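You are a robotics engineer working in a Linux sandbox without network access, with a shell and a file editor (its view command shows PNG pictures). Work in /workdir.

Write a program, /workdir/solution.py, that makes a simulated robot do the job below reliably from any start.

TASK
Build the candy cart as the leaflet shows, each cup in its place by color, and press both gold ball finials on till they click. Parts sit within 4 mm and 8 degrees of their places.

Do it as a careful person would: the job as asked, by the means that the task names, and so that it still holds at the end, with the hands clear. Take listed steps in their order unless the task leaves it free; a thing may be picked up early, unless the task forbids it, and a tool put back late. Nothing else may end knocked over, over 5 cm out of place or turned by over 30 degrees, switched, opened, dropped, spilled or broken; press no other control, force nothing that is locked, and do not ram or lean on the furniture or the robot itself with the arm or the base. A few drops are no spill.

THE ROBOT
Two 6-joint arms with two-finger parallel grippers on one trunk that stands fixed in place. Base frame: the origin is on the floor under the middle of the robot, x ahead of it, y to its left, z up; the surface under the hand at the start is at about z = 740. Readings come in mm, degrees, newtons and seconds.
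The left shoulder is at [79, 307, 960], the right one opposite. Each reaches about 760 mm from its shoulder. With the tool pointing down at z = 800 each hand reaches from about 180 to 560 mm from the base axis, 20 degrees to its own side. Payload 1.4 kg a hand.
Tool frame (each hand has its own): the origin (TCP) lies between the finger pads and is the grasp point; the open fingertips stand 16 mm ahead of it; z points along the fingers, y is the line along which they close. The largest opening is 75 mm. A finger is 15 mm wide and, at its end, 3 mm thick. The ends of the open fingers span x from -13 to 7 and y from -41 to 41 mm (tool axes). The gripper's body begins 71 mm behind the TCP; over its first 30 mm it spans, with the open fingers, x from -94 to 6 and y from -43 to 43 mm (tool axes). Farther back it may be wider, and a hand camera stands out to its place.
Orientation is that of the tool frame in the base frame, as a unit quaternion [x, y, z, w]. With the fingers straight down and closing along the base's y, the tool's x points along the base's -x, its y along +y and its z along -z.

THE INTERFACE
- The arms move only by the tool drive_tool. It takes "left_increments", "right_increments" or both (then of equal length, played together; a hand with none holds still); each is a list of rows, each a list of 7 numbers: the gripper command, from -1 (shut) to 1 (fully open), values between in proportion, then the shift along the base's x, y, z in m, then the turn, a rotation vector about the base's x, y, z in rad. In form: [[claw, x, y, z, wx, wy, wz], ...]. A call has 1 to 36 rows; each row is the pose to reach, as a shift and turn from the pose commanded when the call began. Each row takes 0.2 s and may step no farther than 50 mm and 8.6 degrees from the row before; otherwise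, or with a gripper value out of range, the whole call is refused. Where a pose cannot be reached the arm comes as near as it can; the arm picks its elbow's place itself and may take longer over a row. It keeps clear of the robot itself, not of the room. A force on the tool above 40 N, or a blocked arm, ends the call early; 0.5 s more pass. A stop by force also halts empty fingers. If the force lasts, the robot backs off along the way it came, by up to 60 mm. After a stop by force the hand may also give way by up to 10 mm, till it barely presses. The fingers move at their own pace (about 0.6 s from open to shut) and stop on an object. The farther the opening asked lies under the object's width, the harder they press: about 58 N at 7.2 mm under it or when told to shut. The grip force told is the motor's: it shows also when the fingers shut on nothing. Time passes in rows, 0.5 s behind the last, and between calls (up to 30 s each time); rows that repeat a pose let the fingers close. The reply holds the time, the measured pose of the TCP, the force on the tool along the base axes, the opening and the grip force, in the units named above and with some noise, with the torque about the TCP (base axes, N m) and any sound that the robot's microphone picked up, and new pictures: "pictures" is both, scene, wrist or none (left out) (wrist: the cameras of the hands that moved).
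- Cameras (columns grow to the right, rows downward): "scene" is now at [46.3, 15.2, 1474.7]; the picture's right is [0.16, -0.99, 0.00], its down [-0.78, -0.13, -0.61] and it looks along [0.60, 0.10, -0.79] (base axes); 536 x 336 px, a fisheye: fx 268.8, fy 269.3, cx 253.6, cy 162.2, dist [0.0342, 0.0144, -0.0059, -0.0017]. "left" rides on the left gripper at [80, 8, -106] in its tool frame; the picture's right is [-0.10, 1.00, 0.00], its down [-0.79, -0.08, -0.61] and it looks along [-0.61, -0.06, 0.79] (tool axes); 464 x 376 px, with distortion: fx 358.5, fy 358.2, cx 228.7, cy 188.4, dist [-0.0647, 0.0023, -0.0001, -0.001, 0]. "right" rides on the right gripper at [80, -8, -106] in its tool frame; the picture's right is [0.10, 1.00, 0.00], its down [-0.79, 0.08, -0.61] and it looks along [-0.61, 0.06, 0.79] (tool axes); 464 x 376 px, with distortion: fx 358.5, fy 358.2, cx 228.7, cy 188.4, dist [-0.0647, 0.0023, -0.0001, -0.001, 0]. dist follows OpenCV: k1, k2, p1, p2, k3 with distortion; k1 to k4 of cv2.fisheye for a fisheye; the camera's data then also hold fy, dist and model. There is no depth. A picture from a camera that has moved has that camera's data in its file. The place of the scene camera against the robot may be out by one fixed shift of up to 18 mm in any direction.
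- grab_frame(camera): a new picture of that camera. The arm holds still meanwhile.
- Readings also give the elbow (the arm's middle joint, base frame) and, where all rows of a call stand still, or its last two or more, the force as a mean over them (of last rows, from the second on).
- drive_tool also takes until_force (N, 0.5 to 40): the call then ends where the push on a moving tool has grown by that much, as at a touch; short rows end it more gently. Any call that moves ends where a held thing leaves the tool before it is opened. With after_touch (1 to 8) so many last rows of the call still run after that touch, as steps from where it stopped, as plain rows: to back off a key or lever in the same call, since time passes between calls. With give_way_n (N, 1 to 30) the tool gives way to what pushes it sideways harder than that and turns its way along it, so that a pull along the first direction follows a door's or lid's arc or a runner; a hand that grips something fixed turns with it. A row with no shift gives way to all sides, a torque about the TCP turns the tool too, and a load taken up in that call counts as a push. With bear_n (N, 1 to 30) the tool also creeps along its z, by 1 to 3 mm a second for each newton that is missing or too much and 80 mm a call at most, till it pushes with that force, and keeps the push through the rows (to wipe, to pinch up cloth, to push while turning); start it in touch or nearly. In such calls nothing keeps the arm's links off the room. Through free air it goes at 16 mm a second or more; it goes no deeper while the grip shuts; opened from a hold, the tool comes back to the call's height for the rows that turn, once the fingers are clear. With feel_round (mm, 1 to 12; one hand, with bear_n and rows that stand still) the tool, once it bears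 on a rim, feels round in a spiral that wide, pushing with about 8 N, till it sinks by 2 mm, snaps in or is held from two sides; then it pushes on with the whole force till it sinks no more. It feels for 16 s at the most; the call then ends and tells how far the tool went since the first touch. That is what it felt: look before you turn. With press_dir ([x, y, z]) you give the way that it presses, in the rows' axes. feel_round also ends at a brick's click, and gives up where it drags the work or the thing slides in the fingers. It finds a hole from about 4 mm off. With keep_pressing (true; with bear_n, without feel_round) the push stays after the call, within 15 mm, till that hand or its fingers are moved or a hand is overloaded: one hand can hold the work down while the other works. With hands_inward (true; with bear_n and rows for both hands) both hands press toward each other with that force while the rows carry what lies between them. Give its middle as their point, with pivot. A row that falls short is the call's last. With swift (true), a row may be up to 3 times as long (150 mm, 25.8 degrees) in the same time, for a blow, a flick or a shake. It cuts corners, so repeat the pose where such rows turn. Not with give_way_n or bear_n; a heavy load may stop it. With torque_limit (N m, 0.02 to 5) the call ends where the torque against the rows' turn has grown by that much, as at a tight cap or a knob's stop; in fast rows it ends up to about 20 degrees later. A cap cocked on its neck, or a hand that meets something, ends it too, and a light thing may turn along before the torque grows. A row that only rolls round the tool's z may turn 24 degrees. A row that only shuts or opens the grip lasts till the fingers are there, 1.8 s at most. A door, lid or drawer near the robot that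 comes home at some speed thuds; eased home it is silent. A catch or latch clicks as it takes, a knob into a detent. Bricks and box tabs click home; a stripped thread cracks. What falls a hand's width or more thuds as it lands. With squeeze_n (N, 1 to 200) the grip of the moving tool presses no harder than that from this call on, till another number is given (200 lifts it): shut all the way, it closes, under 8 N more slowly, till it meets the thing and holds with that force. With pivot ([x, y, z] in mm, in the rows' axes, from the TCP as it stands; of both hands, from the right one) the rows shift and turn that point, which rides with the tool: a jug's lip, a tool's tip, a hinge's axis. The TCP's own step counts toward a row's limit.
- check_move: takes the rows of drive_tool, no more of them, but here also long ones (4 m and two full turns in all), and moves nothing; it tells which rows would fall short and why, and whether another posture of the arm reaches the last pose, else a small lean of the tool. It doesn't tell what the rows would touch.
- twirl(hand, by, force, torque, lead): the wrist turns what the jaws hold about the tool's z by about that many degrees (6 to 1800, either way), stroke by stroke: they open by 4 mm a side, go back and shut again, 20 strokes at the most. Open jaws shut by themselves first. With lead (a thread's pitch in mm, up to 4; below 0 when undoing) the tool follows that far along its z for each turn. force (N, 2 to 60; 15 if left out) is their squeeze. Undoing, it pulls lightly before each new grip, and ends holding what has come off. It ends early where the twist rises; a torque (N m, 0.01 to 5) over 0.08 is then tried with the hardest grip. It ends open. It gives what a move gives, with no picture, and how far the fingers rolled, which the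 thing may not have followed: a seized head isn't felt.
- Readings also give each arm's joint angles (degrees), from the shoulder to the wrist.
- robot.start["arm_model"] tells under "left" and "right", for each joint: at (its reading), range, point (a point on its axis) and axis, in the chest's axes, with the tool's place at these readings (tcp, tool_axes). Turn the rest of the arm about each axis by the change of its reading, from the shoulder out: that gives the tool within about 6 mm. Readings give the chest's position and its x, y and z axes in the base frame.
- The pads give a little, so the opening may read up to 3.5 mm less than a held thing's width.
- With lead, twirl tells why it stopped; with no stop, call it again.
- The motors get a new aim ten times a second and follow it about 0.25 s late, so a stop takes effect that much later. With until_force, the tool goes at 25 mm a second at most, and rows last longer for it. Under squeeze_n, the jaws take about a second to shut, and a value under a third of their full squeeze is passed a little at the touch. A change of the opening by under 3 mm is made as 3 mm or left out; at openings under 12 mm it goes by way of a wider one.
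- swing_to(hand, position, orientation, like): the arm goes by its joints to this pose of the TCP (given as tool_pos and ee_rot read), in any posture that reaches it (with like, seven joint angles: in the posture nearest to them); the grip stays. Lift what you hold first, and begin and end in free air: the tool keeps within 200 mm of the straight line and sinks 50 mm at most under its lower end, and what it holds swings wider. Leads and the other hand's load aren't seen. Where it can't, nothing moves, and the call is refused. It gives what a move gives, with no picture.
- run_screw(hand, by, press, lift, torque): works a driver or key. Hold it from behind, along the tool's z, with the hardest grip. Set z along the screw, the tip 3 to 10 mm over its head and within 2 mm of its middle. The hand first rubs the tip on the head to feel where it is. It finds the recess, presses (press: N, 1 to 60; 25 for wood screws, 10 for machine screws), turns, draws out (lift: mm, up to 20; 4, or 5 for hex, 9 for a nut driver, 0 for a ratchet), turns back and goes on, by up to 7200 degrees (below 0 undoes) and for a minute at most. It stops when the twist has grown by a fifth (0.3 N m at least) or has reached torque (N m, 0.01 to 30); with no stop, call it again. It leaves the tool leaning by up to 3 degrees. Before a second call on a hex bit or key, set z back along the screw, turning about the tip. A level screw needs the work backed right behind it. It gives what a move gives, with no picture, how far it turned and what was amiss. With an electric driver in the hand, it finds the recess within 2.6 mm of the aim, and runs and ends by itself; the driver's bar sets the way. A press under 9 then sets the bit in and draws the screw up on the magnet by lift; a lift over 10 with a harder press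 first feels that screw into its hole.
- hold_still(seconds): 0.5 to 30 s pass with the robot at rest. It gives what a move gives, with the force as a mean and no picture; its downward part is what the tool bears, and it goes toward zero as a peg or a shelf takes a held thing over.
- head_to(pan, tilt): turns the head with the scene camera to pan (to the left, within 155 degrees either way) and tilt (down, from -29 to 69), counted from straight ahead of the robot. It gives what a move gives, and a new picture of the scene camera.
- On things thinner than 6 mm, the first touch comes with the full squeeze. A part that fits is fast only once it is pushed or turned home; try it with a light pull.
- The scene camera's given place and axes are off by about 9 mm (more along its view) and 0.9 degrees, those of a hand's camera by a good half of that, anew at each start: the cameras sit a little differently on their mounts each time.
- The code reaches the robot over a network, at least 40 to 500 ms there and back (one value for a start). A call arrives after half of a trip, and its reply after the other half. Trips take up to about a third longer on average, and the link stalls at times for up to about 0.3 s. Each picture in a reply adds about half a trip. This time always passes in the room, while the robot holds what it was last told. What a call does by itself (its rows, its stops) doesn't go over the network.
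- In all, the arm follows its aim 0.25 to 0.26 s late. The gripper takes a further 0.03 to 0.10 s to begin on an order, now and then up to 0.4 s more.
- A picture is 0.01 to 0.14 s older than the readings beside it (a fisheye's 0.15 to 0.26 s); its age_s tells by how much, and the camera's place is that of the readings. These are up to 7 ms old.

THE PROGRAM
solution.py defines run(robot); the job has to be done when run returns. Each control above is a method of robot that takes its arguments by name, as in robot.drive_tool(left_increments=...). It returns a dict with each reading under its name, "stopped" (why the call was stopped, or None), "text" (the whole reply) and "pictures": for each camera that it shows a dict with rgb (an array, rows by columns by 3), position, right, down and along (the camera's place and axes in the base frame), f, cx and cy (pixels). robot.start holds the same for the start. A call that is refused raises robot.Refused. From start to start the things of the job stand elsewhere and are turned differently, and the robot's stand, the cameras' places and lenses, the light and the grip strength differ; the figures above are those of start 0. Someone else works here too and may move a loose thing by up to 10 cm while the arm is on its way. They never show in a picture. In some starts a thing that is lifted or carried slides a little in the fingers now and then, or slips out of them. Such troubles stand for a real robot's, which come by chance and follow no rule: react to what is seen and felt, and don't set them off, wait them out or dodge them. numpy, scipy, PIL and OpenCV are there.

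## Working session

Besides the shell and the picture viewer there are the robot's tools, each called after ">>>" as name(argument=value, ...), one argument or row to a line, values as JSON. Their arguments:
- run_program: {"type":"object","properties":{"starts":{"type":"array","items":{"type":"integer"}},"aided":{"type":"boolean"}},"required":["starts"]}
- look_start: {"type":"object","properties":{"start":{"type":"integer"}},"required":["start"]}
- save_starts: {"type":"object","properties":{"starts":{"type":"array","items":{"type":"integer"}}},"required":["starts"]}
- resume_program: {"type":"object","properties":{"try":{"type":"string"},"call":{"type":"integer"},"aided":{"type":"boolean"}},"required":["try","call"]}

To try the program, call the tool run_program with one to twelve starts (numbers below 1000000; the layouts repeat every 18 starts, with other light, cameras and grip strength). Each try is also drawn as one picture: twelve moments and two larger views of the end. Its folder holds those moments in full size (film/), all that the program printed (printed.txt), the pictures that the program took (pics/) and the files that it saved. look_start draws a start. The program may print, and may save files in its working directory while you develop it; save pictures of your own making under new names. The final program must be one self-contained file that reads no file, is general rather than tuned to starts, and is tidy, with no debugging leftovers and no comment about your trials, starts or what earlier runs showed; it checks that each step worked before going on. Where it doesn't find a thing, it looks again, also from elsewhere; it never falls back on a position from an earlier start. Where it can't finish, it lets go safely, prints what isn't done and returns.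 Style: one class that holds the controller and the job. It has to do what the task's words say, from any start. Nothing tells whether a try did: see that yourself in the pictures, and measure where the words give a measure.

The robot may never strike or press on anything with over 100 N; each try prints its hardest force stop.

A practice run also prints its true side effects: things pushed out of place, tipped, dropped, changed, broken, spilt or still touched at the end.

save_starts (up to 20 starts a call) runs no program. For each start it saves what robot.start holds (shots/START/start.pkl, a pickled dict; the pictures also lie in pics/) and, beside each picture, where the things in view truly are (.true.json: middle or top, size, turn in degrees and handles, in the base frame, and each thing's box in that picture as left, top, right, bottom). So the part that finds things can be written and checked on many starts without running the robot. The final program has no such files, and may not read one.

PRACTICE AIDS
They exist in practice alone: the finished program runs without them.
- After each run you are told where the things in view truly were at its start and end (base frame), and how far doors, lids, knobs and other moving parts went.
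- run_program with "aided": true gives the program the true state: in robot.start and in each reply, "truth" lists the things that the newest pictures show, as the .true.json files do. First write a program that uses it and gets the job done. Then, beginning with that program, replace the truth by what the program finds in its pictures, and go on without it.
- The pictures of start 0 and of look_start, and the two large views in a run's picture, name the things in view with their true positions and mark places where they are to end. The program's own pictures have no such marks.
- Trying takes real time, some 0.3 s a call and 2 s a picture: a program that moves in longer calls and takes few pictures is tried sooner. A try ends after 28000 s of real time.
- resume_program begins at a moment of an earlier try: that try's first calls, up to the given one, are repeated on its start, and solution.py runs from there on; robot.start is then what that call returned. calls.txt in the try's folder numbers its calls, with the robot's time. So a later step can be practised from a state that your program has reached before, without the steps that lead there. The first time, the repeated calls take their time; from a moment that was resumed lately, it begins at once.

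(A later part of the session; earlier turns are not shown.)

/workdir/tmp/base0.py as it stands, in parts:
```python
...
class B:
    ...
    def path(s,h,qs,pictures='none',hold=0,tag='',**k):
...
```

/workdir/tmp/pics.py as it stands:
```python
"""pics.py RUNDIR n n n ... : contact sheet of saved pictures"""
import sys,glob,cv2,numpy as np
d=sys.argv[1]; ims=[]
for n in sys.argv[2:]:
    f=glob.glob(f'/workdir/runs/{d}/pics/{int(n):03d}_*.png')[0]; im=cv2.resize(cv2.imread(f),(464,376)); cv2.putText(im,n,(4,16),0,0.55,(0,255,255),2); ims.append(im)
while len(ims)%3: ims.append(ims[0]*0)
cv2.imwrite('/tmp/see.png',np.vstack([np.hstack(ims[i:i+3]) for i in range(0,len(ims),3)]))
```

```bash
cd /workdir; sed -n '1,/^def make_sight/p' src/p3_vision.py
```

```text
# ---------------------------------------------------------------- fitting shapes to pictures
# A body is (mesh, frame), with the frame given in the camera's axes.

MAT = (84, 104, 87)


def make_view(picture):
    """A picture without its lens distortion, with the gradients that the edge fits need."""
    height, width = picture["rgb"].shape[:2]
    lens = np.array([[picture["f"], 0, picture["cx"]], [0, picture.get("fy", picture["f"]), picture["cy"]], [0, 0, 1.0]])
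    dist = np.array(picture.get("dist", np.zeros(5)), float)
    fisheye = picture.get("model") == "fisheye"
    f = picture["f"] * (1.15 if fisheye else 1)
    size = (int(width * 1.6), int(height * 1.45)) if fisheye else (width + 16, height + 12)
    centre = np.array([picture["cx"] / width * size[0], picture["cy"] / height * size[1]])
    pinhole = np.array([[f, 0, centre[0]], [0, f, centre[1]], [0, 0, 1.0]])
    u, v = (cv2.fisheye if fisheye else cv2).initUndistortRectifyMap(lens, dist, np.eye(3), pinhole, size, cv2.CV_32FC1)
    image = cv2.remap(picture["rgb"].astype(np.float32), u, v, cv2.INTER_CUBIC, borderMode=cv2.BORDER_REPLICATE)
    image = cv2.GaussianBlur(np.maximum(image, 0), (0, 0), 0.7)
    level = cv2.GaussianBlur(image.mean(2), (0, 0), 2.0)[..., None] + 20
    slopes = [cv2.Scharr(image, cv2.CV_32F, a, 1 - a) / 32 for a in (1, 0)]
    axes = Rotation.from_matrix(np.array([picture[k] for k in ("right", "down", "along")]).T).as_matrix()
    return SimpleNamespace(image=image, level=level, slopes=slopes, f=f, centre=centre, size=np.array(size),
                           valid=(u > 1) & (u < width - 2) & (v > 1) & (v < height - 2),
                           frame=pose(picture["position"], axes))


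def project(view, points):
    return points[..., :2] / np.maximum(points[..., 2:], 1.0) * view.f + view.centre


def rays(view, pixels):
    flat = (np.asarray(pixels, float) - view.centre) / view.f
    return np.concatenate([flat, np.ones(flat.shape[:-1] + (1,))], -1)


def pick(image, pixels):
    """Values of an image between its pixels."""
    flat = pixels.reshape(len(pixels), -1, 2).astype(np.float32)
    values = cv2.remap(image, flat, None, cv2.INTER_LINEAR, borderMode=cv2.BORDER_REPLICATE)
    return values.reshape(pixels.shape[:-1] + (-1,))


def render(view, bodies, onto=None):
    """Draws bodies: for each pixel its nearness (1 / depth) and the face seen there (0 is the bare table)."""
    if onto is None:
        onto = SimpleNamespace(near=np.zeros(view.valid.shape, np.float32), face=np.zeros(view.valid.shape, np.int32),
                               colours=np.array([MAT], float), patches=np.zeros(1, int))
    near, seen, colours, patches, firsts = onto.near.copy(), onto.face.copy(), [onto.colours], [onto.patches], []
    across, down = [((np.arange(n) - c) / view.f).astype(np.float32) for n, c in zip(view.size, view.centre)]
    for mesh, frame in bodies:
        first = sum(map(len, patches))
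        firsts.append(first)
        points, normals = carry(frame, mesh.points), mesh.normals @ frame[:3, :3].T
        offsets = (normals * carry(frame, mesh.anchors)).sum(1)
        colours.append(mesh.colours * (0.48 + 0.52 * np.maximum(normals @ view.frame[2, :3], -0.2))[:, None])
        patches.append(mesh.patches + first)
        pixels = np.c_[project(view, points), points[:, 2]]
        low, high = [op.reduceat(pixels[mesh.corners], mesh.starts) for op in (np.minimum, np.maximum)]
        boxes = np.c_[np.maximum(low[:, :2], 0), np.minimum(high[:, :2] + 2, view.size)].astype(int)
        fine = np.round(np.clip(pixels[:, :2], -3e4, 3e4) * 16).astype(np.int32)
        for k in np.flatnonzero((offsets < 0) & (low[:, 2] > 8) & (boxes[:, :2] < boxes[:, 2:]).all(1)):
            x0, y0, x1, y1 = boxes[k]
            mask = np.zeros((y1 - y0, x1 - x0), np.uint8)
            cv2.fillPoly(mask, [fine[loop] - (16 * x0, 16 * y0) for loop in mesh.loops[k]], 1, shift=4)
            a, b, c = (normals[k] / offsets[k]).tolist()
            nearness = np.minimum((a * across[x0:x1] + c) + b * down[y0:y1, None], 1 / low[k, 2])
            front = (nearness > near[y0:y1, x0:x1]) & mask.view(bool)
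            near[y0:y1, x0:x1][front] = nearness[front]
            seen[y0:y1, x0:x1][front] = first + k
    return SimpleNamespace(near=near, face=seen, colours=np.vstack(colours), patches=np.concatenate(patches), firsts=firsts)


def tinted(colours):
    """Colours with their tint enlarged, since light and shade change it least."""
    grey = colours.mean(-1, keepdims=True)
    return grey + 2.5 * (colours - grey)


def visible_edges(view, bodies, drawn, spacing):
    """Points along the edges that the drawing shows, with their normals and the step in colour expected there."""
    found = []
    for (mesh, frame), first in zip(bodies, drawn.firsts):
        points = carry(frame, mesh.points)
        front = ((mesh.normals @ frame[:3, :3].T) * carry(frame, mesh.anchors)).sum(1) < 0
        one, two = front[mesh.sides.T]
        edges = np.flatnonzero(np.where(mesh.smooth, one != two, one | two) & (points[mesh.ends, 2] > 8).all(1))
        a, b = points[mesh.ends[edges].T]
        runs = project(view, b) - project(view, a)
        lengths = np.minimum(norm(runs, axis=1), 900) + 1e-6
        marks = np.arange(spacing / 2, lengths.sum(), spacing)
        k = np.searchsorted(np.cumsum(lengths), marks)
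        part = 1 - (np.cumsum(lengths)[k] - marks) / lengths[k]
        spots = a[k] + part[:, None] * (b - a)[k]
        normals = unit(runs[k, ::-1] * [1, -1])
        beside = np.round(project(view, spots) + np.array([-1.7, 1.7])[:, None, None] * normals).astype(int)
        u, v = np.clip(beside, 0, view.size - 1).transpose(2, 0, 1)
        faces = drawn.face[v, u]
        patches, own = drawn.patches[faces], mesh.patches[mesh.sides[edges[k]].T] + first
        mine = (patches == own[0]) | (patches == own[1])
        keep = (view.valid[v, u] & (drawn.near[v, u] * (spots[:, 2] - np.where(mine, 12, 3)) < 1)).all(0)
        keep &= (patches[0] != patches[1]) & mine.any(0)
        colours = drawn.colours[faces]
        step = tinted(colours[1] - colours[0]) / (colours.mean((0, 2))[:, None] + 20)
        found.append([value[keep] for value in (spots, normals, step)])
    spots, normals, step = map(np.concatenate, zip(*found))
    return SimpleNamespace(spots=spots, normals=normals, step=step)


def edge_strength(view, edges, pixels):
    """How well the picture shows each edge at its row of pixels (0 to 1), and the size of the gradient there."""
    gx, gy = pick(view.slopes[0], pixels), pick(view.slopes[1], pixels)
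    nx, ny = edges.normals.T[:, :, None, None]
    across, along = tinted(gx * nx + gy * ny), tinted(gy * nx - gx * ny)
    size = np.sqrt((across ** 2).sum(2)) + 1e-6
    contrast = size / pick(view.level, pixels)[..., 0]
    agreement = (across * unit(edges.step)[:, None]).sum(2) / size
    doubt = 0.1 + 0.6 * np.exp(-(edges.step ** 2).sum(1) / 0.25)[:, None]
    straight = size ** 2 / (size ** 2 + 2 * (along ** 2).sum(2))
    return contrast ** 2 / (contrast ** 2 + 0.006) * straight * (doubt + (1 - doubt) * np.clip(agreement + 0.3, 0, 1)), size


def edge_peaks(view, edges, reach):
    """The three likeliest places of each edge along its normal: offsets in pixels, and strengths."""
    offsets = np.arange(-reach - 1, reach + 2.0)
    pixels = project(view, edges.spots)[:, None] + offsets[:, None] * edges.normals[:, None]
    strength, size = edge_strength(view, edges, pixels)
    before, here, after = size[:, :-2], size[:, 1:-1], size[:, 2:]
    strength = strength[:, 1:-1] * ((here >= before) & (here > after))
    places = offsets[1:-1] + np.clip((after - before) / (2 * np.maximum(2 * here - before - after, 1e-6)), -0.5, 0.5)
    best = np.argsort(-strength, axis=1)[:, :3]
    return np.take_along_axis(places, best, 1), np.take_along_axis(strength, best, 1)


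def edge_jacobian(view, frame, local, normals):
    """How far each edge point moves along its normal for a step of the frame."""
    points = carry(frame, local)
    slope = np.c_[normals, -(normals * points[:, :2]).sum(1) / points[:, 2]] * (view.f / points[:, 2:])
    slope = slope @ frame[:3, :3]
    return np.c_[slope, np.cross(local, slope)]


def match_weights(misses, strengths, width):
    """Shares each edge among its peaks: the mean miss and how much it counts."""
    likely = strengths * np.exp(-0.5 * (misses / width) ** 2)
    total = likely.sum(1) + 1e-9
    return (likely * misses).sum(1) / total, total / (total + 0.25)


def settle(view, edges, drawn_at, frame, guess, stiffness, reach):
    """Moves a frame till the edges, which were drawn at another frame, lie on the picture's."""
    local = carry(inv(drawn_at), edges.spots)
    edges = SimpleNamespace(spots=carry(frame, local), normals=edges.normals, step=edges.step)
    origin = project(view, edges.spots)
    places, strengths = edge_peaks(view, edges, reach)
    for width in np.geomspace(max(reach / 2, 1.2), 0.8, 4 + reach):
        now = ((project(view, carry(frame, local)) - origin) * edges.normals).sum(1)
        misses, weights = match_weights(places - now[:, None], strengths, width)
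        jacobian = edge_jacobian(view, frame, local, edges.normals)
        weighted = jacobian.T * weights / (1.5 * width) ** 2
        information = weighted @ jacobian + stiffness
        frame = moved(frame, np.linalg.solve(information, weighted @ misses + stiffness @ step_between(frame, guess)))
    off = step_between(frame, guess)
    hits = (strengths * np.exp(-0.5 * (places - now[:, None]) ** 2)).max(1)
    return SimpleNamespace(frame=frame, cov=inv(information), score=hits.mean(), count=len(hits), strain=off @ stiffness @ off)


def best_shifts(view, edges, reach, count):
    """The shifts in the picture at which the edges match best."""
    stride = 2 if reach > 8 else 1
    steps = np.arange(-(reach // stride), reach // stride + 1) * stride
    shifts = np.stack(np.meshgrid(steps, steps), -1).reshape(-1, 2)
    some = np.linspace(0, len(edges.spots) - 1, min(len(edges.spots), 130)).astype(int)
    few = SimpleNamespace(normals=edges.normals[some], step=edges.step[some])
    scores = edge_strength(view, few, project(view, edges.spots[some])[:, None] + shifts)[0].mean(0)
    table = cv2.GaussianBlur(scores.reshape(len(steps), -1), (0, 0), 0.7)
    peaks = np.flatnonzero(table == cv2.dilate(table, np.ones((5, 5))))
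    return shifts[peaks[np.argsort(-table.ravel()[peaks])[:count]]]


def merit(result):
    return result.score - 0.004 * result.strain


def fit(view, parts, guess, cov, behind=None, search=0, start=None):
    """Fits rigid parts, each a (mesh, place), whose common frame is near `guess` with covariance `cov`.

    `behind` is a drawing of everything else; `search` is how many pixels the guess may be off.
    The result holds the frame, its covariance and a score: the share of the edges that were found.
    """
    stiffness = inv(cov)
    result = SimpleNamespace(frame=guess if start is None else start)
    for k, reach in enumerate((12, 6, 4, 3)[0 if search > 15 else 1 if search else 2:]):
        frame = result.frame
        bodies = [(mesh, frame @ place) for mesh, place in parts]
        edges = visible_edges(view, bodies, render(view, bodies, behind), 3.0)
        if len(edges.spots) < 8:
            return SimpleNamespace(frame=guess, cov=cov, score=0.0, count=0, strain=0.0)
        starts = [frame]
        if search and not k:
            depth = np.median(edges.spots[:, 2])
            starts = [shift(*(s * depth / view.f)) @ frame for s in best_shifts(view, edges, int(search), 4)]
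        result = max((settle(view, edges, frame, begin, guess, stiffness, reach) for begin in starts), key=merit)
    return result


# ---------------------------------------------------------------- searching the table by colour

WORKPLACE = np.array([(165, -580), (860, 580)])


def around(frame):
    """The part of the workplace in which to look for a thing that was last at this frame."""
    return np.clip(frame[:2, 3], WORKPLACE[0] + 170, WORKPLACE[1] - 170) + [[-170], [170]]


def balanced(view):
    """The logarithm of a picture that is balanced on the green mat."""
    logs = np.log(view.image + 10)
    excess = np.where(view.valid, logs[..., 1] - np.maximum(logs[..., 0], logs[..., 2]), -1)
    green = excess >= min(0.06, np.percentile(excess, 97))
    return logs - np.float32(np.median(logs[green], 0) - np.log(np.add(MAT, 10)))


def likeness(tones, colour):
    """How much each pixel looks like a colour, or like its pixel in a drawing (0 to 1)."""
    wanted, third = np.log(np.float32(colour) + 10), np.full(3, 1 / 3, np.float32)
    miss, vivid = tones - wanted, wanted - np.log(np.float32(MAT) + 10)
    light, leeway = miss @ third, 0.012 + 0.25 * (vivid ** 2 @ third - (vivid @ third) ** 2)
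    return np.exp((light ** 2 - miss ** 2 @ third) / leeway - light ** 2 / 0.4)


def make_sight(view, camera, drawn):
```

```bash
cd /workdir; sed -n '31,$p' src/q1_belief.py; cat src/q2_move.py; sed -n 1,104p src/q4_plan.py
```

```text
    def __init__(self, robot):
        self.robot, self.nodes, self.cov = robot, {}, np.zeros((0, 0))
        self.seats, self.ways, self.doubted, self.lost = {}, {}, set(), {}
        self.clicked, self.heard, self.site, self.troubles = set(), "", AWAY, 0
        self.mishaps, self.random = {hand: [] for hand in HANDS}, np.random.default_rng(0)
        self.arms = {hand: make_arm(robot.start, hand) for hand in HANDS}
        for hand, arm in self.arms.items():
            for k, doubt in enumerate(LINK_DOUBT):
                self.add((hand, k), (hand, k - 1) if k else None, arm.mounts[k] @ turn(Z, DROOP[k]), doubt)
            self.add(hand, (hand, 5), arm.mounts[6], JOLT)
            arm.camera = inv(read_tool(robot.start, hand)) @ make_view(robot.start["pictures"][hand]).frame
            self.add((hand, "camera"), hand, arm.camera, spread((3, 3, 6.5), 0.5))
            arm.posture, arm.aim, arm.opening, arm.lag, arm.sag = arm.start, arm.start, 75.0, LAG, np.zeros(6)
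            truest = shift(arm.foot[0] + 380, arm.foot[1], 915) @ DOWN
            self.track(hand, truest)
            self.correct(hand, None, shift(2, 0, -1) @ truest, spread(1.5, 90))
        self.add("beam", None, SAME, spread(0, 0), KINDS["beam"])
        self.note(robot.start)

    # ------------------------------------------------------------ where things are

    def add(self, name, parent, frame, doubt, kind=None):
        """Enters a node, or starts it afresh."""
        slot = self.nodes[name].slot if name in self.nodes else slice(len(self.cov), len(self.cov) + 6)
        self.cov = np.pad(self.cov, (0, max(slot.stop - len(self.cov), 0)))
        self.cov[slot], self.cov[:, slot] = 0, 0
        self.cov[slot, slot] = doubt
        self.nodes[name] = SimpleNamespace(parent=parent, frame=frame, spin=SAME, slot=slot, kind=kind)

    def things(self):
        return [name for name, node in self.nodes.items() if node.kind]

    def lineage(self, name):
        """The nodes from the room down to this one, each with its frame in the base."""
        if name is None:
            return []
        node = self.nodes[name]
        line = self.lineage(node.parent)
        return line + [(node, (line[-1][1] @ line[-1][0].spin if line else SAME) @ node.frame)]

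    def where(self, name, reference=None):
        frame = SAME if name is None else self.lineage(name)[-1][1]
        return frame if reference is None else inv(self.where(reference)) @ frame

    def sensitivity(self, name, reference):
        """How steps of all nodes move one node against another."""
        rows, back = np.zeros((6, len(self.cov))), inv(self.where(name))
        for sign, end in ((1, name), (-1, reference)):
            for node, frame in self.lineage(end):
                rows[:, node.slot] += sign * adjoint(back @ frame)
        return rows

    def doubt(self, name, reference):
        rows = self.sensitivity(name, reference)
        return rows @ self.cov @ rows.T

    def loosen(self, name, doubt):
        self.cov[self.nodes[name].slot, self.nodes[name].slot] += doubt

    def correct(self, name, reference, frame, noise, left=0.0):
        """Takes in a node's measured frame against another; `left` is the doubt that the measurement left over."""
        before = self.doubt(name, reference) + noise
        gain = self.cov @ self.sensitivity(name, reference).T @ inv(before)
        steps = gain @ step_between(self.where(name, reference), frame)
        self.cov -= gain @ (before - left) @ gain.T
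        self.cov = (self.cov + self.cov.T) / 2
        for node in self.nodes.values():
            node.frame = moved(node.frame, steps[node.slot])

    def hand_to(self, name, parent):
        """From now on the thing goes with this parent."""
        node, change = self.nodes[name], np.eye(len(self.cov))
        change[node.slot] = self.sensitivity(name, parent)
        node.frame, node.parent = self.where(name, parent), parent
        self.cov = change @ self.cov @ change.T

    def relax(self, name, frame, doubt, kept):
        """Takes a node to wander about a frame within a doubt; only the given share of its offset is kept."""
        node = self.nodes[name]
        node.frame = moved(frame, kept * step_between(frame, node.frame))
        self.cov[node.slot] *= kept
        self.cov[:, node.slot] *= kept
        self.loosen(name, (1 - kept ** 2) * doubt)

    def track(self, hand, tool):
        """Takes in a reading of the tool's frame. What the calibration misses changes as the arm moves."""
        arm = self.arms[hand]
        posture = solve(arm, arm.mounts, tool)[0][0]
        self.relax(hand, arm.mounts[6], JOLT, np.exp(-norm(posture - arm.posture) / 60))
        arm.posture = posture
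        for k, angle in enumerate(posture):
            self.nodes[hand, k].spin = turn(Z, angle)

    def note(self, reply):
        for hand, arm in self.arms.items():
            self.track(hand, read_tool(reply, hand))
            arm.width = reply[hand + "_width"]
        return reply

    def mounts(self, hand):
        return [self.nodes[hand, k].frame for k in range(6)] + [self.nodes[hand].frame]

    def postures(self, hand, tools):
        return solve(self.arms[hand], self.mounts(hand), tools)

    # ------------------------------------------------------------ moving an arm

    def divide(self, hand, postures, mm, degrees):
        """The postures after the first, with more between them so that no step is longer than given."""
        tools, fine = chain(self.arms[hand].mounts, postures)[:, 6], []
        for k, (a, b) in enumerate(zip(postures, postures[1:])):
            far, turned = gap(tools[k], tools[k + 1])
            count = int(np.ceil(max(far / mm, turned / degrees, np.abs(b - a).max() / degrees, 0.1)))
            fine += list(np.linspace(a, b, count + 1)[1:])
        return fine

    def send(self, hand, aims, **options):
        """Commands joint angles row by row. Returns the last reply, and whether the arm was held up."""
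        arm = self.arms[hand]
        aims = self.divide(hand, [arm.aim] + self.divide(hand, [arm.aim] + list(aims), 46, 8), 49, 8.5)
        for first in range(0, len(aims), 36):
            start, *tools = chain(arm.mounts, [arm.aim] + aims[first:first + 36])[:, 6]
            rows = [[arm.opening / 37.5 - 1, *(tool - start)[:3, 3] / 1000, *turn_vector(tool @ inv(start))] for tool in tools]
            reply = self.note(self.robot.drive_tool(**{hand + "_increments": rows}, pictures="none", **options))
            self.heard += reply.get("heard", "")
            reply["halted"] = reply["stopped"] or any("out of reach" in key for key in reply)
            arm.aim = arm.posture if reply["halted"] else aims[first:first + 36][-1]
            if reply["halted"]:
                break
        return reply

    def follow(self, hand, postures, pace=40.0, learn=0.3, strain=0):
        """Runs through postures. Each joint that moves is commanded ahead by as much as its friction makes it lag;
        the others are left to their friction. How far they end from their aims is learnt at the given rate."""
        arm = self.arms[hand]
        last, side, run, aims = arm.posture, np.zeros(6), np.zeros(6), []
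        for posture in self.divide(hand, [arm.posture] + list(postures), pace, min(7, pace / 4)):
            step = np.where(np.abs(posture - last) > 0.05, posture - last, 0)
            side, run = np.where(step != 0, np.sign(step), side), np.where(step * run < 0, step, run + step)
            if not aims:
                aims.append(last + arm.sag + 0.6 * side * arm.lag)
            last = last + step
            aims.append(last + arm.sag + side * arm.lag)
        reply = self.send(hand, aims + np.linspace(0, 3, len(aims)).clip(0, 1)[:, None] * strain)
        if not reply["halted"]:
            short = learn * np.clip(last - arm.posture, -2, 2)
            arm.sag = arm.sag + short * np.where(side != 0, 1, 0.5)
            arm.lag = arm.lag + 0.25 * short * side * (np.abs(run) > 1)
        return reply

    def glide(self, hand, tools, pace, learn=0.3, strain=0):
        """Takes the tool through frames in straight lines."""
        frames, last = [], self.where(hand)
        for tool in np.reshape(tools, (-1, 4, 4)):
            step = step_between(last, tool)
            frames += [moved(last, part * step) for part in np.linspace(0, 1, int(norm(step[:3]) / 12) + 2)[1:]]
            last = tool
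        postures, room = self.postures(hand, frames)
        self.expect(room.min() > -3, f"the {hand} arm can't reach")
        return self.follow(hand, np.clip(postures, *(self.arms[hand].limits + [0.3, -0.3]).T), pace, learn, strain)

    def slopes(self, hand, point):
        """How a point on the tool shifts and turns with each joint, per radian."""
        frames = chain(self.mounts(hand), self.arms[hand].posture)[0]
        axes = frames[:6, :3, 2]
        return np.c_[np.cross(axes, carry(frames[6], point) - frames[:6, :3, 3]), axes].T

    def few_joints(self, hand, tool, point, along, span):
        """How far a point on the tool is from where that tool frame would have it, and the surest step to there: each
        joint that moves adds its scatter. A miss along the given direction counts less; a turn about it `span` mm a radian."""
        arm, axial, now = self.arms[hand], np.outer(along, along), self.where(hand)
        weights = block_diag(np.eye(3) - 0.7 * axial, 20 * np.eye(3) + (span - 20) * axial)
        miss = weights @ np.r_[carry(tool, point) - carry(now, point), turn_vector(tool @ inv(now))]
        room, plans = np.minimum(arm.posture - arm.limits[:, 0], arm.limits[:, 1] - arm.posture), []
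        for used in list(itertools.product((0, 1), repeat=6))[1:]:
            slopes = np.radians(weights @ self.slopes(hand, point)) * used
            step = np.clip(np.linalg.solve(slopes.T @ slopes + 0.01 * np.eye(6), slopes.T @ miss), -room - 0.3, room + 0.3)
            plans.append((norm(slopes @ step - miss) ** 2 + norm(slopes * SCATTER) ** 2, step))
        return norm(miss), min(plans, key=lambda plan: plan[0])[1]

    def nudge(self, hand, tool, point, along, play, span=20):
        """Corrects the arm till a point on the tool is within `play` of where that tool frame would have it."""
        for tries in range(7):
            miss, step = self.few_joints(hand, tool, point, along, span)
            if miss < play + 0.06 * tries:
                break
            self.follow(hand, [self.arms[hand].posture + 0.9 * step], learn=0.35)

    def strain(self, hand, point, force):
        """By how much the joints have to be commanded ahead for a point on the tool to push with a force."""
        return np.degrees(force @ self.slopes(hand, point)[:3] / STIFFNESS)

    def set_fingers(self, hand, opening, squeeze=200):
        arm = self.arms[hand]
        arm.opening = float(np.clip(opening, 0, 75))
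        return self.send(hand, [arm.aim] * (4 if opening else 8), squeeze_n=squeeze)

    # ------------------------------------------------------------ planning

    def outline(self, hand, postures, opening=None):
        """Balls that enclose an arm at these postures, and its gripper at an opening: their places and their radii."""
        frames = chain(self.mounts(hand), postures)
        parts = [(carry_all(frames[:, link], place[None]), [radius]) for link, place, radius in self.arms[hand].balls]
        if opening is not None:
            places, radii = gripper_balls(round(opening))
            parts.append((carry_all(frames[:, 6], places), radii))
        return np.concatenate([points for points, _ in parts], 1), np.concatenate([radii for _, radii in parts])

    def balls(self, hand):
        points, radii = self.outline(hand, self.arms[hand].posture, self.arms[hand].width)
        return list(zip(points[0], radii))

    def layout(self):
        """The frames of all things that no hand holds."""
        held = [member for hand in HANDS for member in self.family(hand)]
        return {name: self.where(name) for name in self.things() if name not in held}

    def blocks(self, layout, skip=None):
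        """The table, and the things of a layout but for one and what is fitted to it."""
        skipped = self.family(skip) if skip else ()
        return [FLOOR] + [(frame @ place, size) for name, frame in layout.items() if name not in skipped
                          for place, size in self.nodes[name].kind.blocks]

    def options(self, hand, name, frame, out, layout, play):
        """The cost of each grip at each turn of a thing at a frame, where it is to be taken or left.
        It is higher where the hand would stand much as it stood at a mishap."""
        shape, blocks = self.nodes[name].kind, self.blocks(layout, name)
        stations = grip_stations(shape, frame, out)
        postures, room = self.postures(hand, stations)
        costs = penalty(room.reshape(stations.shape[:3]).min(2)) + [[grip.cost / 2] for grip in shape.grips]
        if name in NAMES["ball"] and frame[2, 3] > TABLE + 100:
            costs += softness(self.mounts(hand), postures[::5]).reshape(costs.shape)
        lifted, higher = clearance(carry(frame, shape.hull) + [[out], [out + 35 * Z]], 0, blocks[1:])
        costs += penalty(min(lifted, higher) - 2 if self.troubles < 2 else lifted + 3) / 4
        costs += crowding(shape, frame, stations, blocks, play, np.isfinite(costs))
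        for tool in self.mishaps[hand]:
            apart = inv(tool) @ stations[:, :, 0]
            costs += 3 * np.exp(5 * np.einsum("...ii", apart) - 20) * (norm(apart[..., :3, 3], axis=2) < 60)
        good = np.isfinite(costs)
        postures = postures.reshape(*costs.shape, 5, 6)[good][:, ::2].reshape(-1, 6)
        sights = np.linspace(carry(frame, [shape.middle]), (stations[good][:, 2] @ self.arms[hand].camera)[:, :3, 3], 20, axis=1)
        costs[good] += 2 * penalty(clearance(sights, 0, KINDS["beam"].blocks)) + 2 * (clearance(sights[:, 2:], 0, blocks) < 2)
        costs[good] += penalty(clearance(*self.outline(hand, postures), blocks).reshape(-1, 3).min(1))
        return costs

    def wide(self):
        """How much wider than a thing the fingers open to take it: less after troubles, since it may lie in a tight place."""
        return max(WIDE - 3 * self.troubles, 6)

    def lift(self, name, layout):
        """The way in which a thing comes free: out of its seat, or upward; aslant if it lies loose under the edge of something."""
        node, lifts = self.nodes[name], np.vstack([LIFT * Z, at_height(ring(10, count=8), LIFT)])
        for place in LEAFLET.get(name.split()[0], ()):
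            if node.parent == place.base and self.offset(name, place)[1] < 5:
                return self.where(place.base)[:3, :3] @ place.out
        room = clearance(carry(layout[name], node.kind.hull) + lifts[:, None], 0, self.blocks(layout, name)[1:])
        return lifts[0 if node.parent or room[0] > 3 else room.argmax()]

    def takes(self, name, layout):
        """The costs for each hand to take a thing, and the packed part that the other hand has to lift for that, if any."""
        near = [other for other in PACKED if other in layout and other not in (name, *self.seats) and gap(layout[other], layout[name])[0] < 100]
        for blocker in [None] + near:
            rest = {other: frame for other, frame in layout.items() if other != blocker}
            costs = {hand: self.options(hand, name, layout[name], self.lift(name, rest), rest, self.wide()) for hand in HANDS}
            for hand in HANDS if blocker else ():
                costs[hand] += self.options(OTHER[hand], blocker, layout[blocker], LIFT * Z, layout, self.wide()).min()
            if any(np.isfinite(cost).any() for cost in costs.values()):
                break
        return costs, blocker

    def make_way(self, hand, name, costs, number, blocker=None):
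        """A way to hold a thing: by the grip of that number, at the turn that costs least."""
        shape = self.nodes[name].kind
        grip, taken = shape.grips[number], shape.turns[costs[number].argmin()]
        return SimpleNamespace(cost=costs[number].min(), hand=hand, name=name, number=number, grip=grip, taken=taken,
                               hold=taken @ grip.frame, turned=SAME, swivels=shape.swivels, cameras=[hand], blocker=blocker)

    def best_way(self, name, goal, out, layout, hands=HANDS):
        """The best way to bring a thing to a goal in one grip."""
        (costs, blocker), ways = self.takes(name, layout), []
        for hand in hands:
            leave = self.options(hand, name, goal, out, layout, LOOSE) if np.isfinite(costs[hand]).any() else costs[hand]
            both = costs[hand] + leave.min(1, keepdims=True)
            ways.append(self.make_way(hand, name, both, both.min(1).argmin(), blocker))
            ways[-1].turned = self.nodes[name].kind.turns[leave[ways[-1].number].argmin()] @ inv(ways[-1].taken)
        return min(ways, key=lambda way: way.cost)

    def leaves(self, hand, name, place):
        """The cost of each grip at each turn for leaving a thing at a place."""
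        base = self.where(place.base)
        return self.options(hand, name, base @ place.frame, base[:3, :3] @ place.out, self.layout(), LOOSE)

    def suits(self, way, place):
        """Tells whether a thing that is held this way can be left at a place, and turns the way for that."""
        costs = self.leaves(way.hand, way.name, place)[way.number]
        way.turned = self.nodes[way.name].kind.turns[costs.argmin()] @ inv(way.taken)
        return np.isfinite(costs.min())

    def meeting(self, way, hold, onward):
        """The best way for the other hand to take a thing over, with the tool frame at which the giver has to offer it.
        `hold` is the giver's frame on the thing, and `onward` the cost of going on with each grip."""
```

```bash
cd /workdir; sed -n '120,$p' src/q4_plan.py; cat src/p1_math.py | sed -n '24,$p' | grep -A3 "^def " | grep -v "^--" | head -90; cat tmp/z.py
```

```text
        totals += 4 * (inland(self.table, offers[:, None, None, :3, 3]) < 30)
        for k, j in zip(*np.unravel_index(np.argsort(totals, axis=None)[:60], totals.shape)):
            points, radii = self.outline(giver, postures[k])
            arm = [(pose(point), [0, 0, 0, 0, radius]) for point, radius in zip(points[0], radii)]
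            if clearance(*self.outline(taker, reaches.reshape(*totals.shape, 2, 6)[k, j], 75), scene + arm).min() > 25:
                chosen = np.full(costs.shape, np.inf)
                chosen[pairs[0][j], pairs[1][j]] = totals[k, j]
                return self.make_way(taker, way.name, chosen, pairs[0][j]), offers[k]
        return SimpleNamespace(cost=np.inf), None

    def way_to(self, name, place, layout):
        base = layout.get(place.base, SAME)
        return self.best_way(name, base @ place.frame, base[:3, :3] @ place.out, layout)

    def effort(self, name, place, layout):
        """The cost of fitting a part, if need be by setting it down on the way."""
        cost, goal = self.way_to(name, place, layout).cost, layout[place.base] @ place.frame
        if np.isfinite(cost) or name in PACKED:
            return min(cost, DEAD_END)
        take = min(costs.min() for costs in self.takes(name, layout)[0].values())
        leave = min(self.options(hand, name, goal, place.out, layout, LOOSE).min() for hand in HANDS)
        return min(take + DETOUR + leave, DEAD_END)

    def pairing(self, names, seats, layout):
        """Shares like parts among their seats: the cost, and the pairs (name, seat) in their best order."""
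        plans = []
        for order in itertools.permutations(names):
            cost, then = 0, dict(layout)
            for name, place in zip(order, seats):
                cost += self.effort(name, place, then)
                then[name] = then[place.base] @ place.frame
            plans.append((cost, list(zip(order, seats))))
        return min(plans, key=lambda plan: plan[0])

    def site_costs(self, sites, part, names, seats, cart, layout):
        """What a step of the leaflet would cost in reach, with the deck at each of the sites."""
        shape, table = KINDS[part], np.full((len(sites), len(names), len(seats)), DEAD_END)
        takes = [self.takes(name, layout)[0] for name in names]
        cap = np.inf if part == "deck" or names[0] in PACKED else DETOUR
        takes = {hand: np.minimum([take[hand].min(1) for take in takes], cap) for hand in HANDS}
        for k, place in enumerate(seats):
            frame = cart.get(place.base, STANDING) @ place.frame
            stations = grip_stations(shape, frame, place.out)
            snug = crowding(shape, frame, stations, self.blocks(cart), LOOSE)
            for hand, take in takes.items():
                grips, turns = np.nonzero(np.isfinite(snug) & np.isfinite(take).any(0)[:, None])
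                if len(grips):
                    postures, room = self.postures(hand, sites[:, None, None] @ stations[grips, turns][:, 2::2])
                    costs = penalty(room.reshape(len(sites), -1, 2).min(2)) + snug[grips, turns]
                    if part == "ball":
                        costs += softness(self.mounts(hand), postures[::2]).reshape(costs.shape)
                    table[:, :, k] = np.minimum(table[:, :, k], (costs[:, None] + take[:, grips]).min(2))
            cart[names[k]] = frame
        return np.minimum(np.einsum("kii->k", table), np.einsum("kii->k", table[:, ::-1]))

    def site_room(self, sites, layout):
        """What it would cost in room to stand the deck at each of the sites, by the time that each part is taken."""
        rims = [carry(place.frame @ pose(part * place.out), KINDS["wheel"].hull) for place in LEAFLET["wheel"] for part in (0, 0.5, 1)]
        bare, wheeled = KINDS["deck"].hull, np.vstack(rims[::3] + [KINDS["deck"].hull])
        swept, wheeled = [carry_all(sites @ STANDING, points[np.unique(np.round(points / 12), axis=0, return_index=True)[1]])
                          for points in (np.vstack(rims + [bare]), wheeled)]
        costs = 3 * penalty(clearance(swept, 0, self.blocks(layout, "deck")[1:]) - 5)
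        costs += 3 * penalty(inland(self.table, carry_all(sites, np.array([(x, y, 0) for x in (-90, 90) for y in (-45, 45)]))) - 20)
        columns = [(shift(*layout[name][:2, 3], TABLE) @ turn(Z, heading(layout[name])) @ shift(z=100), [a, b, 100, radius, 0])
                   for part, (a, b, radius) in ROOM.items() for name in NAMES[part] if name in layout]
        return costs + np.interp(clearance(wheeled, 0, columns), (0, 10, 30), (DEAD_END, 4, 0))

    def choose_site(self, layout):
        """The place for the deck from which the arms reach all seats best. None: where it stands."""
        here = shift(*layout["deck"][:2, 3]) @ turn(Z, heading(layout["deck"]))
        grid = itertools.product(range(270, 560, 20), range(-140, 200, 20), range(0, 360, 15))
        sites = np.array([here] + [shift(x, y) @ turn(Z, yaw) for x, y, yaw in grid])
        costs, cart = self.site_room(sites, layout), {}
        for part, names, seats in [("deck", ["deck"], [seat(SAME, LIFT)]), *self.steps_left()]:
            alive = np.flatnonzero(costs < costs.min() + 0.8 * DEAD_END)
            costs[np.setdiff1d(np.arange(len(sites)), alive)] = np.inf
            costs[alive] += self.site_costs(sites[alive], part, names, seats, cart, layout) * ((alive > 0) | (part != "deck"))
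        tried = []
        while len(tried) < 16 and np.isfinite(costs.min()) and sum(cost < costs.min() + 8 for cost, _ in tried) < 2:
            site = sites[costs.argmin()]
            costs[(norm(sites[:, :3, 3] - site[:3, 3], axis=1) < 25) & (sites[:, :2, 0] @ site[:2, 0] > 0.9)] = np.inf
            site = None if np.allclose(site, here) else site @ STANDING
            tried.append((self.rehearse(site, layout), site))
        return min(tried, key=lambda pair: pair[0], default=(0, None))[1]

    def rehearse(self, site, layout):
        """The cost of the rest of the job, with the deck first moved to a site."""
        cost, layout = 0, dict(layout)
        if site is not None:
            cost, layout["deck"] = self.best_way("deck", site, LIFT * Z, layout).cost + 2 * len(self.seats), site
        for _, names, seats in self.steps_left() if np.isfinite(cost) else ():
            more, pairs = self.pairing(names, seats, layout)
            layout.update({name: layout[place.base] @ place.frame for name, place in pairs})
            cost += more
        return cost

    def load(self, hand):
        """The thing in a hand, or None."""
        return next((name for name in self.things() if self.nodes[name].parent == hand), None)

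    def arm_blocks(self, hand, puff):
        """An arm as blocks, taken to be thicker by `puff`."""
        return [(pose(point), [0, 0, 0, 0, radius + puff]) for k, (point, radius) in enumerate(self.balls(hand)) if radius or k % 7 == 0]

    def obstacles(self, hand, puff=10):
        """All that an arm has to keep away from."""
        things = {name: self.where(name) for name in self.things() if name not in self.family(hand)}
        return self.blocks(things) + self.arm_blocks(OTHER[hand], puff)

    def viewpoints(self, hand, point, distances, elevations):
        """Tool frames from which the hand's camera has a free sight of a point, as (cost, azimuth, frame)."""
        sights = np.array(list(itertools.product(range(0, 360, 15), elevations, distances, (0, -40, 40))))
        cameras = np.array([pose(point) @ turn(Z, azimuth) @ turn(Y, down) @ shift(-far) @ turn(X, roll) for azimuth, down, far, roll in sights])
        tools = cameras @ turn(Y, -66) @ DOWN @ pose(-self.arms[hand].camera[:3, 3])
        postures, room = self.postures(hand, tools)
        costs, arm = penalty(room - 2) + np.abs(sights[:, 2:]) @ (0.005, 0.02), self.arm_blocks(OTHER[hand], 0)
        good = np.isfinite(costs)
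        lines = np.linspace([point], cameras[good, :3, 3], 60, axis=1)
        costs[good] += 4 * penalty(self.margins(hand, postures[good], self.obstacles(hand, 25)) - 15)
        costs[good] += 8 * penalty(clearance(lines[:, 15::4], 0, arm)) + 5 * (clearance(lines[:, 2:], 0, self.blocks(self.layout())) < 0)
        return [(costs[k], sights[k, 0], tools[k]) for k in np.argsort(costs) if np.isfinite(costs[k])]

    def margins(self, hand, postures, blocks):
        """How far an arm and its load keep from blocks, and its gripper from its upper arm, at these postures; a cup may not tip, either."""
        arm, name = self.arms[hand], self.load(hand)
        points, radii = self.outline(hand, postures, max(arm.opening, arm.width))
        body = np.flatnonzero(radii)[len(arm.balls):]
        own = norm(points[:, body, None] - points[:, None, :6], axis=3) - radii[body, None] - radii[:6]
        free = np.minimum(clearance(points, radii, blocks), own.min((1, 2)) - 8)
        if name:
            shape, frames = self.nodes[name].kind, chain(self.mounts(hand), postures)[:, 6] @ self.where(name, hand)
            free = np.minimum(free, clearance(carry_all(frames, shape.hull), 0, blocks))
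            free[(frames[:, 2, 2] < np.cos(np.radians(shape.tips))) & self.ways[hand].upright] = -FAR
        return free

    def route(self, hand, goal, margin):
        """Postures that lead to a goal and keep a margin from everything, or None."""
        arm, blocks = self.arms[hand], self.obstacles(hand)
        line, vias = chain(self.mounts(hand), np.linspace(arm.posture, goal, 5))[:, 6], []
        for tool, up, back, tip in itertools.product(line, (0, 25, 60, 110, 170), (0, 60, 140), (0, 18, 40)):
            outward = unit([*(tool[:2, 3] - arm.foot[:2]), 0])
            vias.append(pose(tool[:3, 3] + up * Z - back * outward) @ turn(np.cross(outward, Z), tip) @ pose(rotation=tool[:3, :3]))
        vias += [shift(x, y, 10) @ tool for tool in line[::4] for x, y in ring(40, count=6)]
        vias, room = self.postures(hand, vias + list(line[::4] @ shift(z=-30)))
        vias, at_ends = vias[room > 2], self.margins(hand, np.array([arm.posture, goal]), blocks)

        def clear(postures):
            away = norm(chain(self.mounts(hand), postures)[:, 6, None, :3, 3] - line[::4, :3, 3], axis=2)
            return self.margins(hand, postures, blocks) > np.minimum((np.minimum(at_ends, 12) - 2 + away / 5).min(1), margin)

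        stops = np.vstack([arm.posture, goal, vias[clear(vias)] if len(vias) else vias])
        lengths = norm((stops[:, None] - stops) * [1, 1, 1, 0.6, 0.5, 0.3], axis=2) + 5
        checked = set()
        while len(checked) < 400:
            before, path = dijkstra(lengths, indices=0, return_predecessors=True)[1], [1]
            if before[1] < 0:
                break
            while path[0]:
                path.insert(0, before[path[0]])
            for a, b in zip(path, path[1:]):
                if (a, b) not in checked and not clear(np.array(self.divide(hand, stops[[a, b]], 12, 3))).all():
                    lengths[a, b] = lengths[b, a] = np.inf
                checked.add((a, b))
            if np.isfinite(lengths[path[:-1], path[1:]]).all():
                return stops[path[1:]]
        return None

    def go(self, hand, tool):
        """Takes the tool to a frame, round whatever is in the way."""
        (goal,), (room,) = self.postures(hand, tool)
        for margin in (25, 12, 6) if room > 0 else ():
            path = self.route(hand, goal, margin)
            if path is not None:
                self.expect(not self.follow(hand, np.repeat(path, 2, axis=0))["halted"], f"the {hand} arm was held up")
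                return
        self.expect(False, f"the {hand} arm has no free way")

def unit(v):
    v = np.asarray(v, float)
    return v / np.maximum(norm(v, axis=-1, keepdims=True), 1e-12)

def skew(v):
    return np.array([[0, -v[2], v[1]], [v[2], 0, -v[0]], [-v[1], v[0], 0.0]])


def pose(position=(0, 0, 0), rotation=None):
    frame = np.eye(4)
    frame[:3, 3] = position
    if rotation is not None:
def shift(x=0.0, y=0.0, z=0.0):
    return pose((x, y, z))


def turn(axis, degrees=None):
    """A turn about an axis; without degrees, the axis is a rotation vector in radians."""
    size = np.sqrt(np.dot(axis, axis))
    angle = size if degrees is None else np.radians(degrees)
def turn_vector(frame):
    r = frame[:3, :3]
    v = np.array([r[2, 1] - r[1, 2], r[0, 2] - r[2, 0], r[1, 0] - r[0, 1]]) / 2
    sine, cosine = np.sqrt(v @ v), (np.trace(r) - 1) / 2
def moved(frame, step):
    """The frame after a step (shift, rotation vector) given in its own axes."""
    return frame @ pose(step[:3]) @ turn(step[3:])

def step_between(a, b):
    relative = inv(a) @ b
    return np.r_[relative[:3, 3], turn_vector(relative)]

def gap(a, b):
    """Distance and angle between two frames."""
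    step = step_between(a, b)
    return norm(step[:3]), np.degrees(norm(step[3:]))
def carry(frame, points):
    return np.asarray(points, float) @ frame[:3, :3].T + frame[:3, 3]


def carry_all(frames, points):
    return points @ frames[:, :3, :3].transpose(0, 2, 1) + frames[:, None, :3, 3]


def heading(frame):
    return np.degrees(np.arctan2(frame[1, 0], frame[0, 0]))


def wrap(degrees, period=360):
    return (degrees + period / 2) % period - period / 2


def aligning(a, b):
    """The smallest turn that takes direction a to direction b."""
    axis = np.cross(unit(a), unit(b))
    if norm(axis) < 1e-9:
def spread(mm, degrees):
    """The covariance of a step with these standard deviations."""
    return np.diag(np.r_[np.broadcast_to(mm, 3), np.radians(np.broadcast_to(degrees, 3))] ** 2)

def adjoint(frame):
    """Takes a step in the axes of `frame` to the same motion in the axes of its parent."""
    r = frame[:3, :3]
    return np.block([[r, skew(frame[:3, 3]) @ r], [np.zeros((3, 3)), r]])
"""z.py run n:focus[+others][@halfsize] ... : zoom on the focus thing, raw and with the belief"""
from see import *
ims=[]
for a in sys.argv[2:]:
    a,_,crop=a.partition('@'); n,_,names=a.partition(':'); n=int(n); d=rundir(sys.argv[1]); h=int(crop or 45)
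    n=min((int(f.split('pic')[-1][:-4]) for f in glob.glob(d+'/pic*.pkl')),key=lambda k:(k<n,abs(k-n)))
    b,v=picture(sys.argv[1],n); names=names.replace('_',' ').split('+')
    c=project(v,carry(b.where(names[0],v.camera),b.shape(names[0]).middle)); s=150/h
    M=np.array([[s,0,150-s*c[0]],[0,s,150-s*c[1]]]); im=cv2.warpAffine(np.ascontiguousarray(bright(v.image)[...,::-1]),M,(300,300),flags=cv2.INTER_CUBIC); raw=im.copy()
    bodies=b.bodies(names,v.camera); e=visible_edges(v,bodies,render(v,bodies,b.scenery(v,names)),2)
    for p in project(v,e.spots): cv2.circle(im,tuple(np.round((p*s+M[:,2])*16).astype(int).tolist()),16,(255,255,0),-1,cv2.LINE_AA,4)
    if v.cam!='scene': im,raw=im[::-1,::-1],raw[::-1,::-1]
    im=np.vstack([raw,im]); cv2.putText(im,str(n),(3,14),0,0.5,(0,255,255)); ims.append(im)
cv2.imwrite('/tmp/see.png',np.hstack(ims))
```

```bash
cd /workdir/tmp; python3 pics.py 049_start125 804 814 822 1014 1023 1371 1705 1750 2640 2693 2697 2702 2>&1 | tail -1; python3 - <<'EOF'
import glob,json,os
d='/workdir/runs/049_start125'
fs=sorted(glob.glob(d+'/pics/*.png'),key=lambda f:int(os.path.basename(f).split('_')[0]))
print([os.path.basename(f)[:-4] for f in fs[-14:]])
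EOF
tail -12 /workdir/runs/049_start125/calls.txt
```

```text
['2664_left', '2665_right', '2668_left', '2669_right', '2674_left', '2675_right', '2678_left', '2679_right', '2686_left', '2687_right', '2692_left', '2693_right', '2697_left', '2702_left']
2616 3819.2 s grab_frame
2617 3820.9 s drive_tool
2618 3825.9 s drive_tool
2619 3830.6 s drive_tool
2620 3830.7 s grab_frame
2621 3833.7 s drive_tool
2622 3834.7 s drive_tool
2623 3836.3 s drive_tool
2624 3838.4 s drive_tool
2625 3838.5 s grab_frame
2626 3847.9 s drive_tool
2627 3857.0 s drive_tool
```

```bash
cd /workdir/tmp; python3 pics.py 049_start125 804 814 822 1014 1023 1371 1705 1750 2686 2693 2697 2702 2>&1 | tail -1
```

```text
(no output)
```

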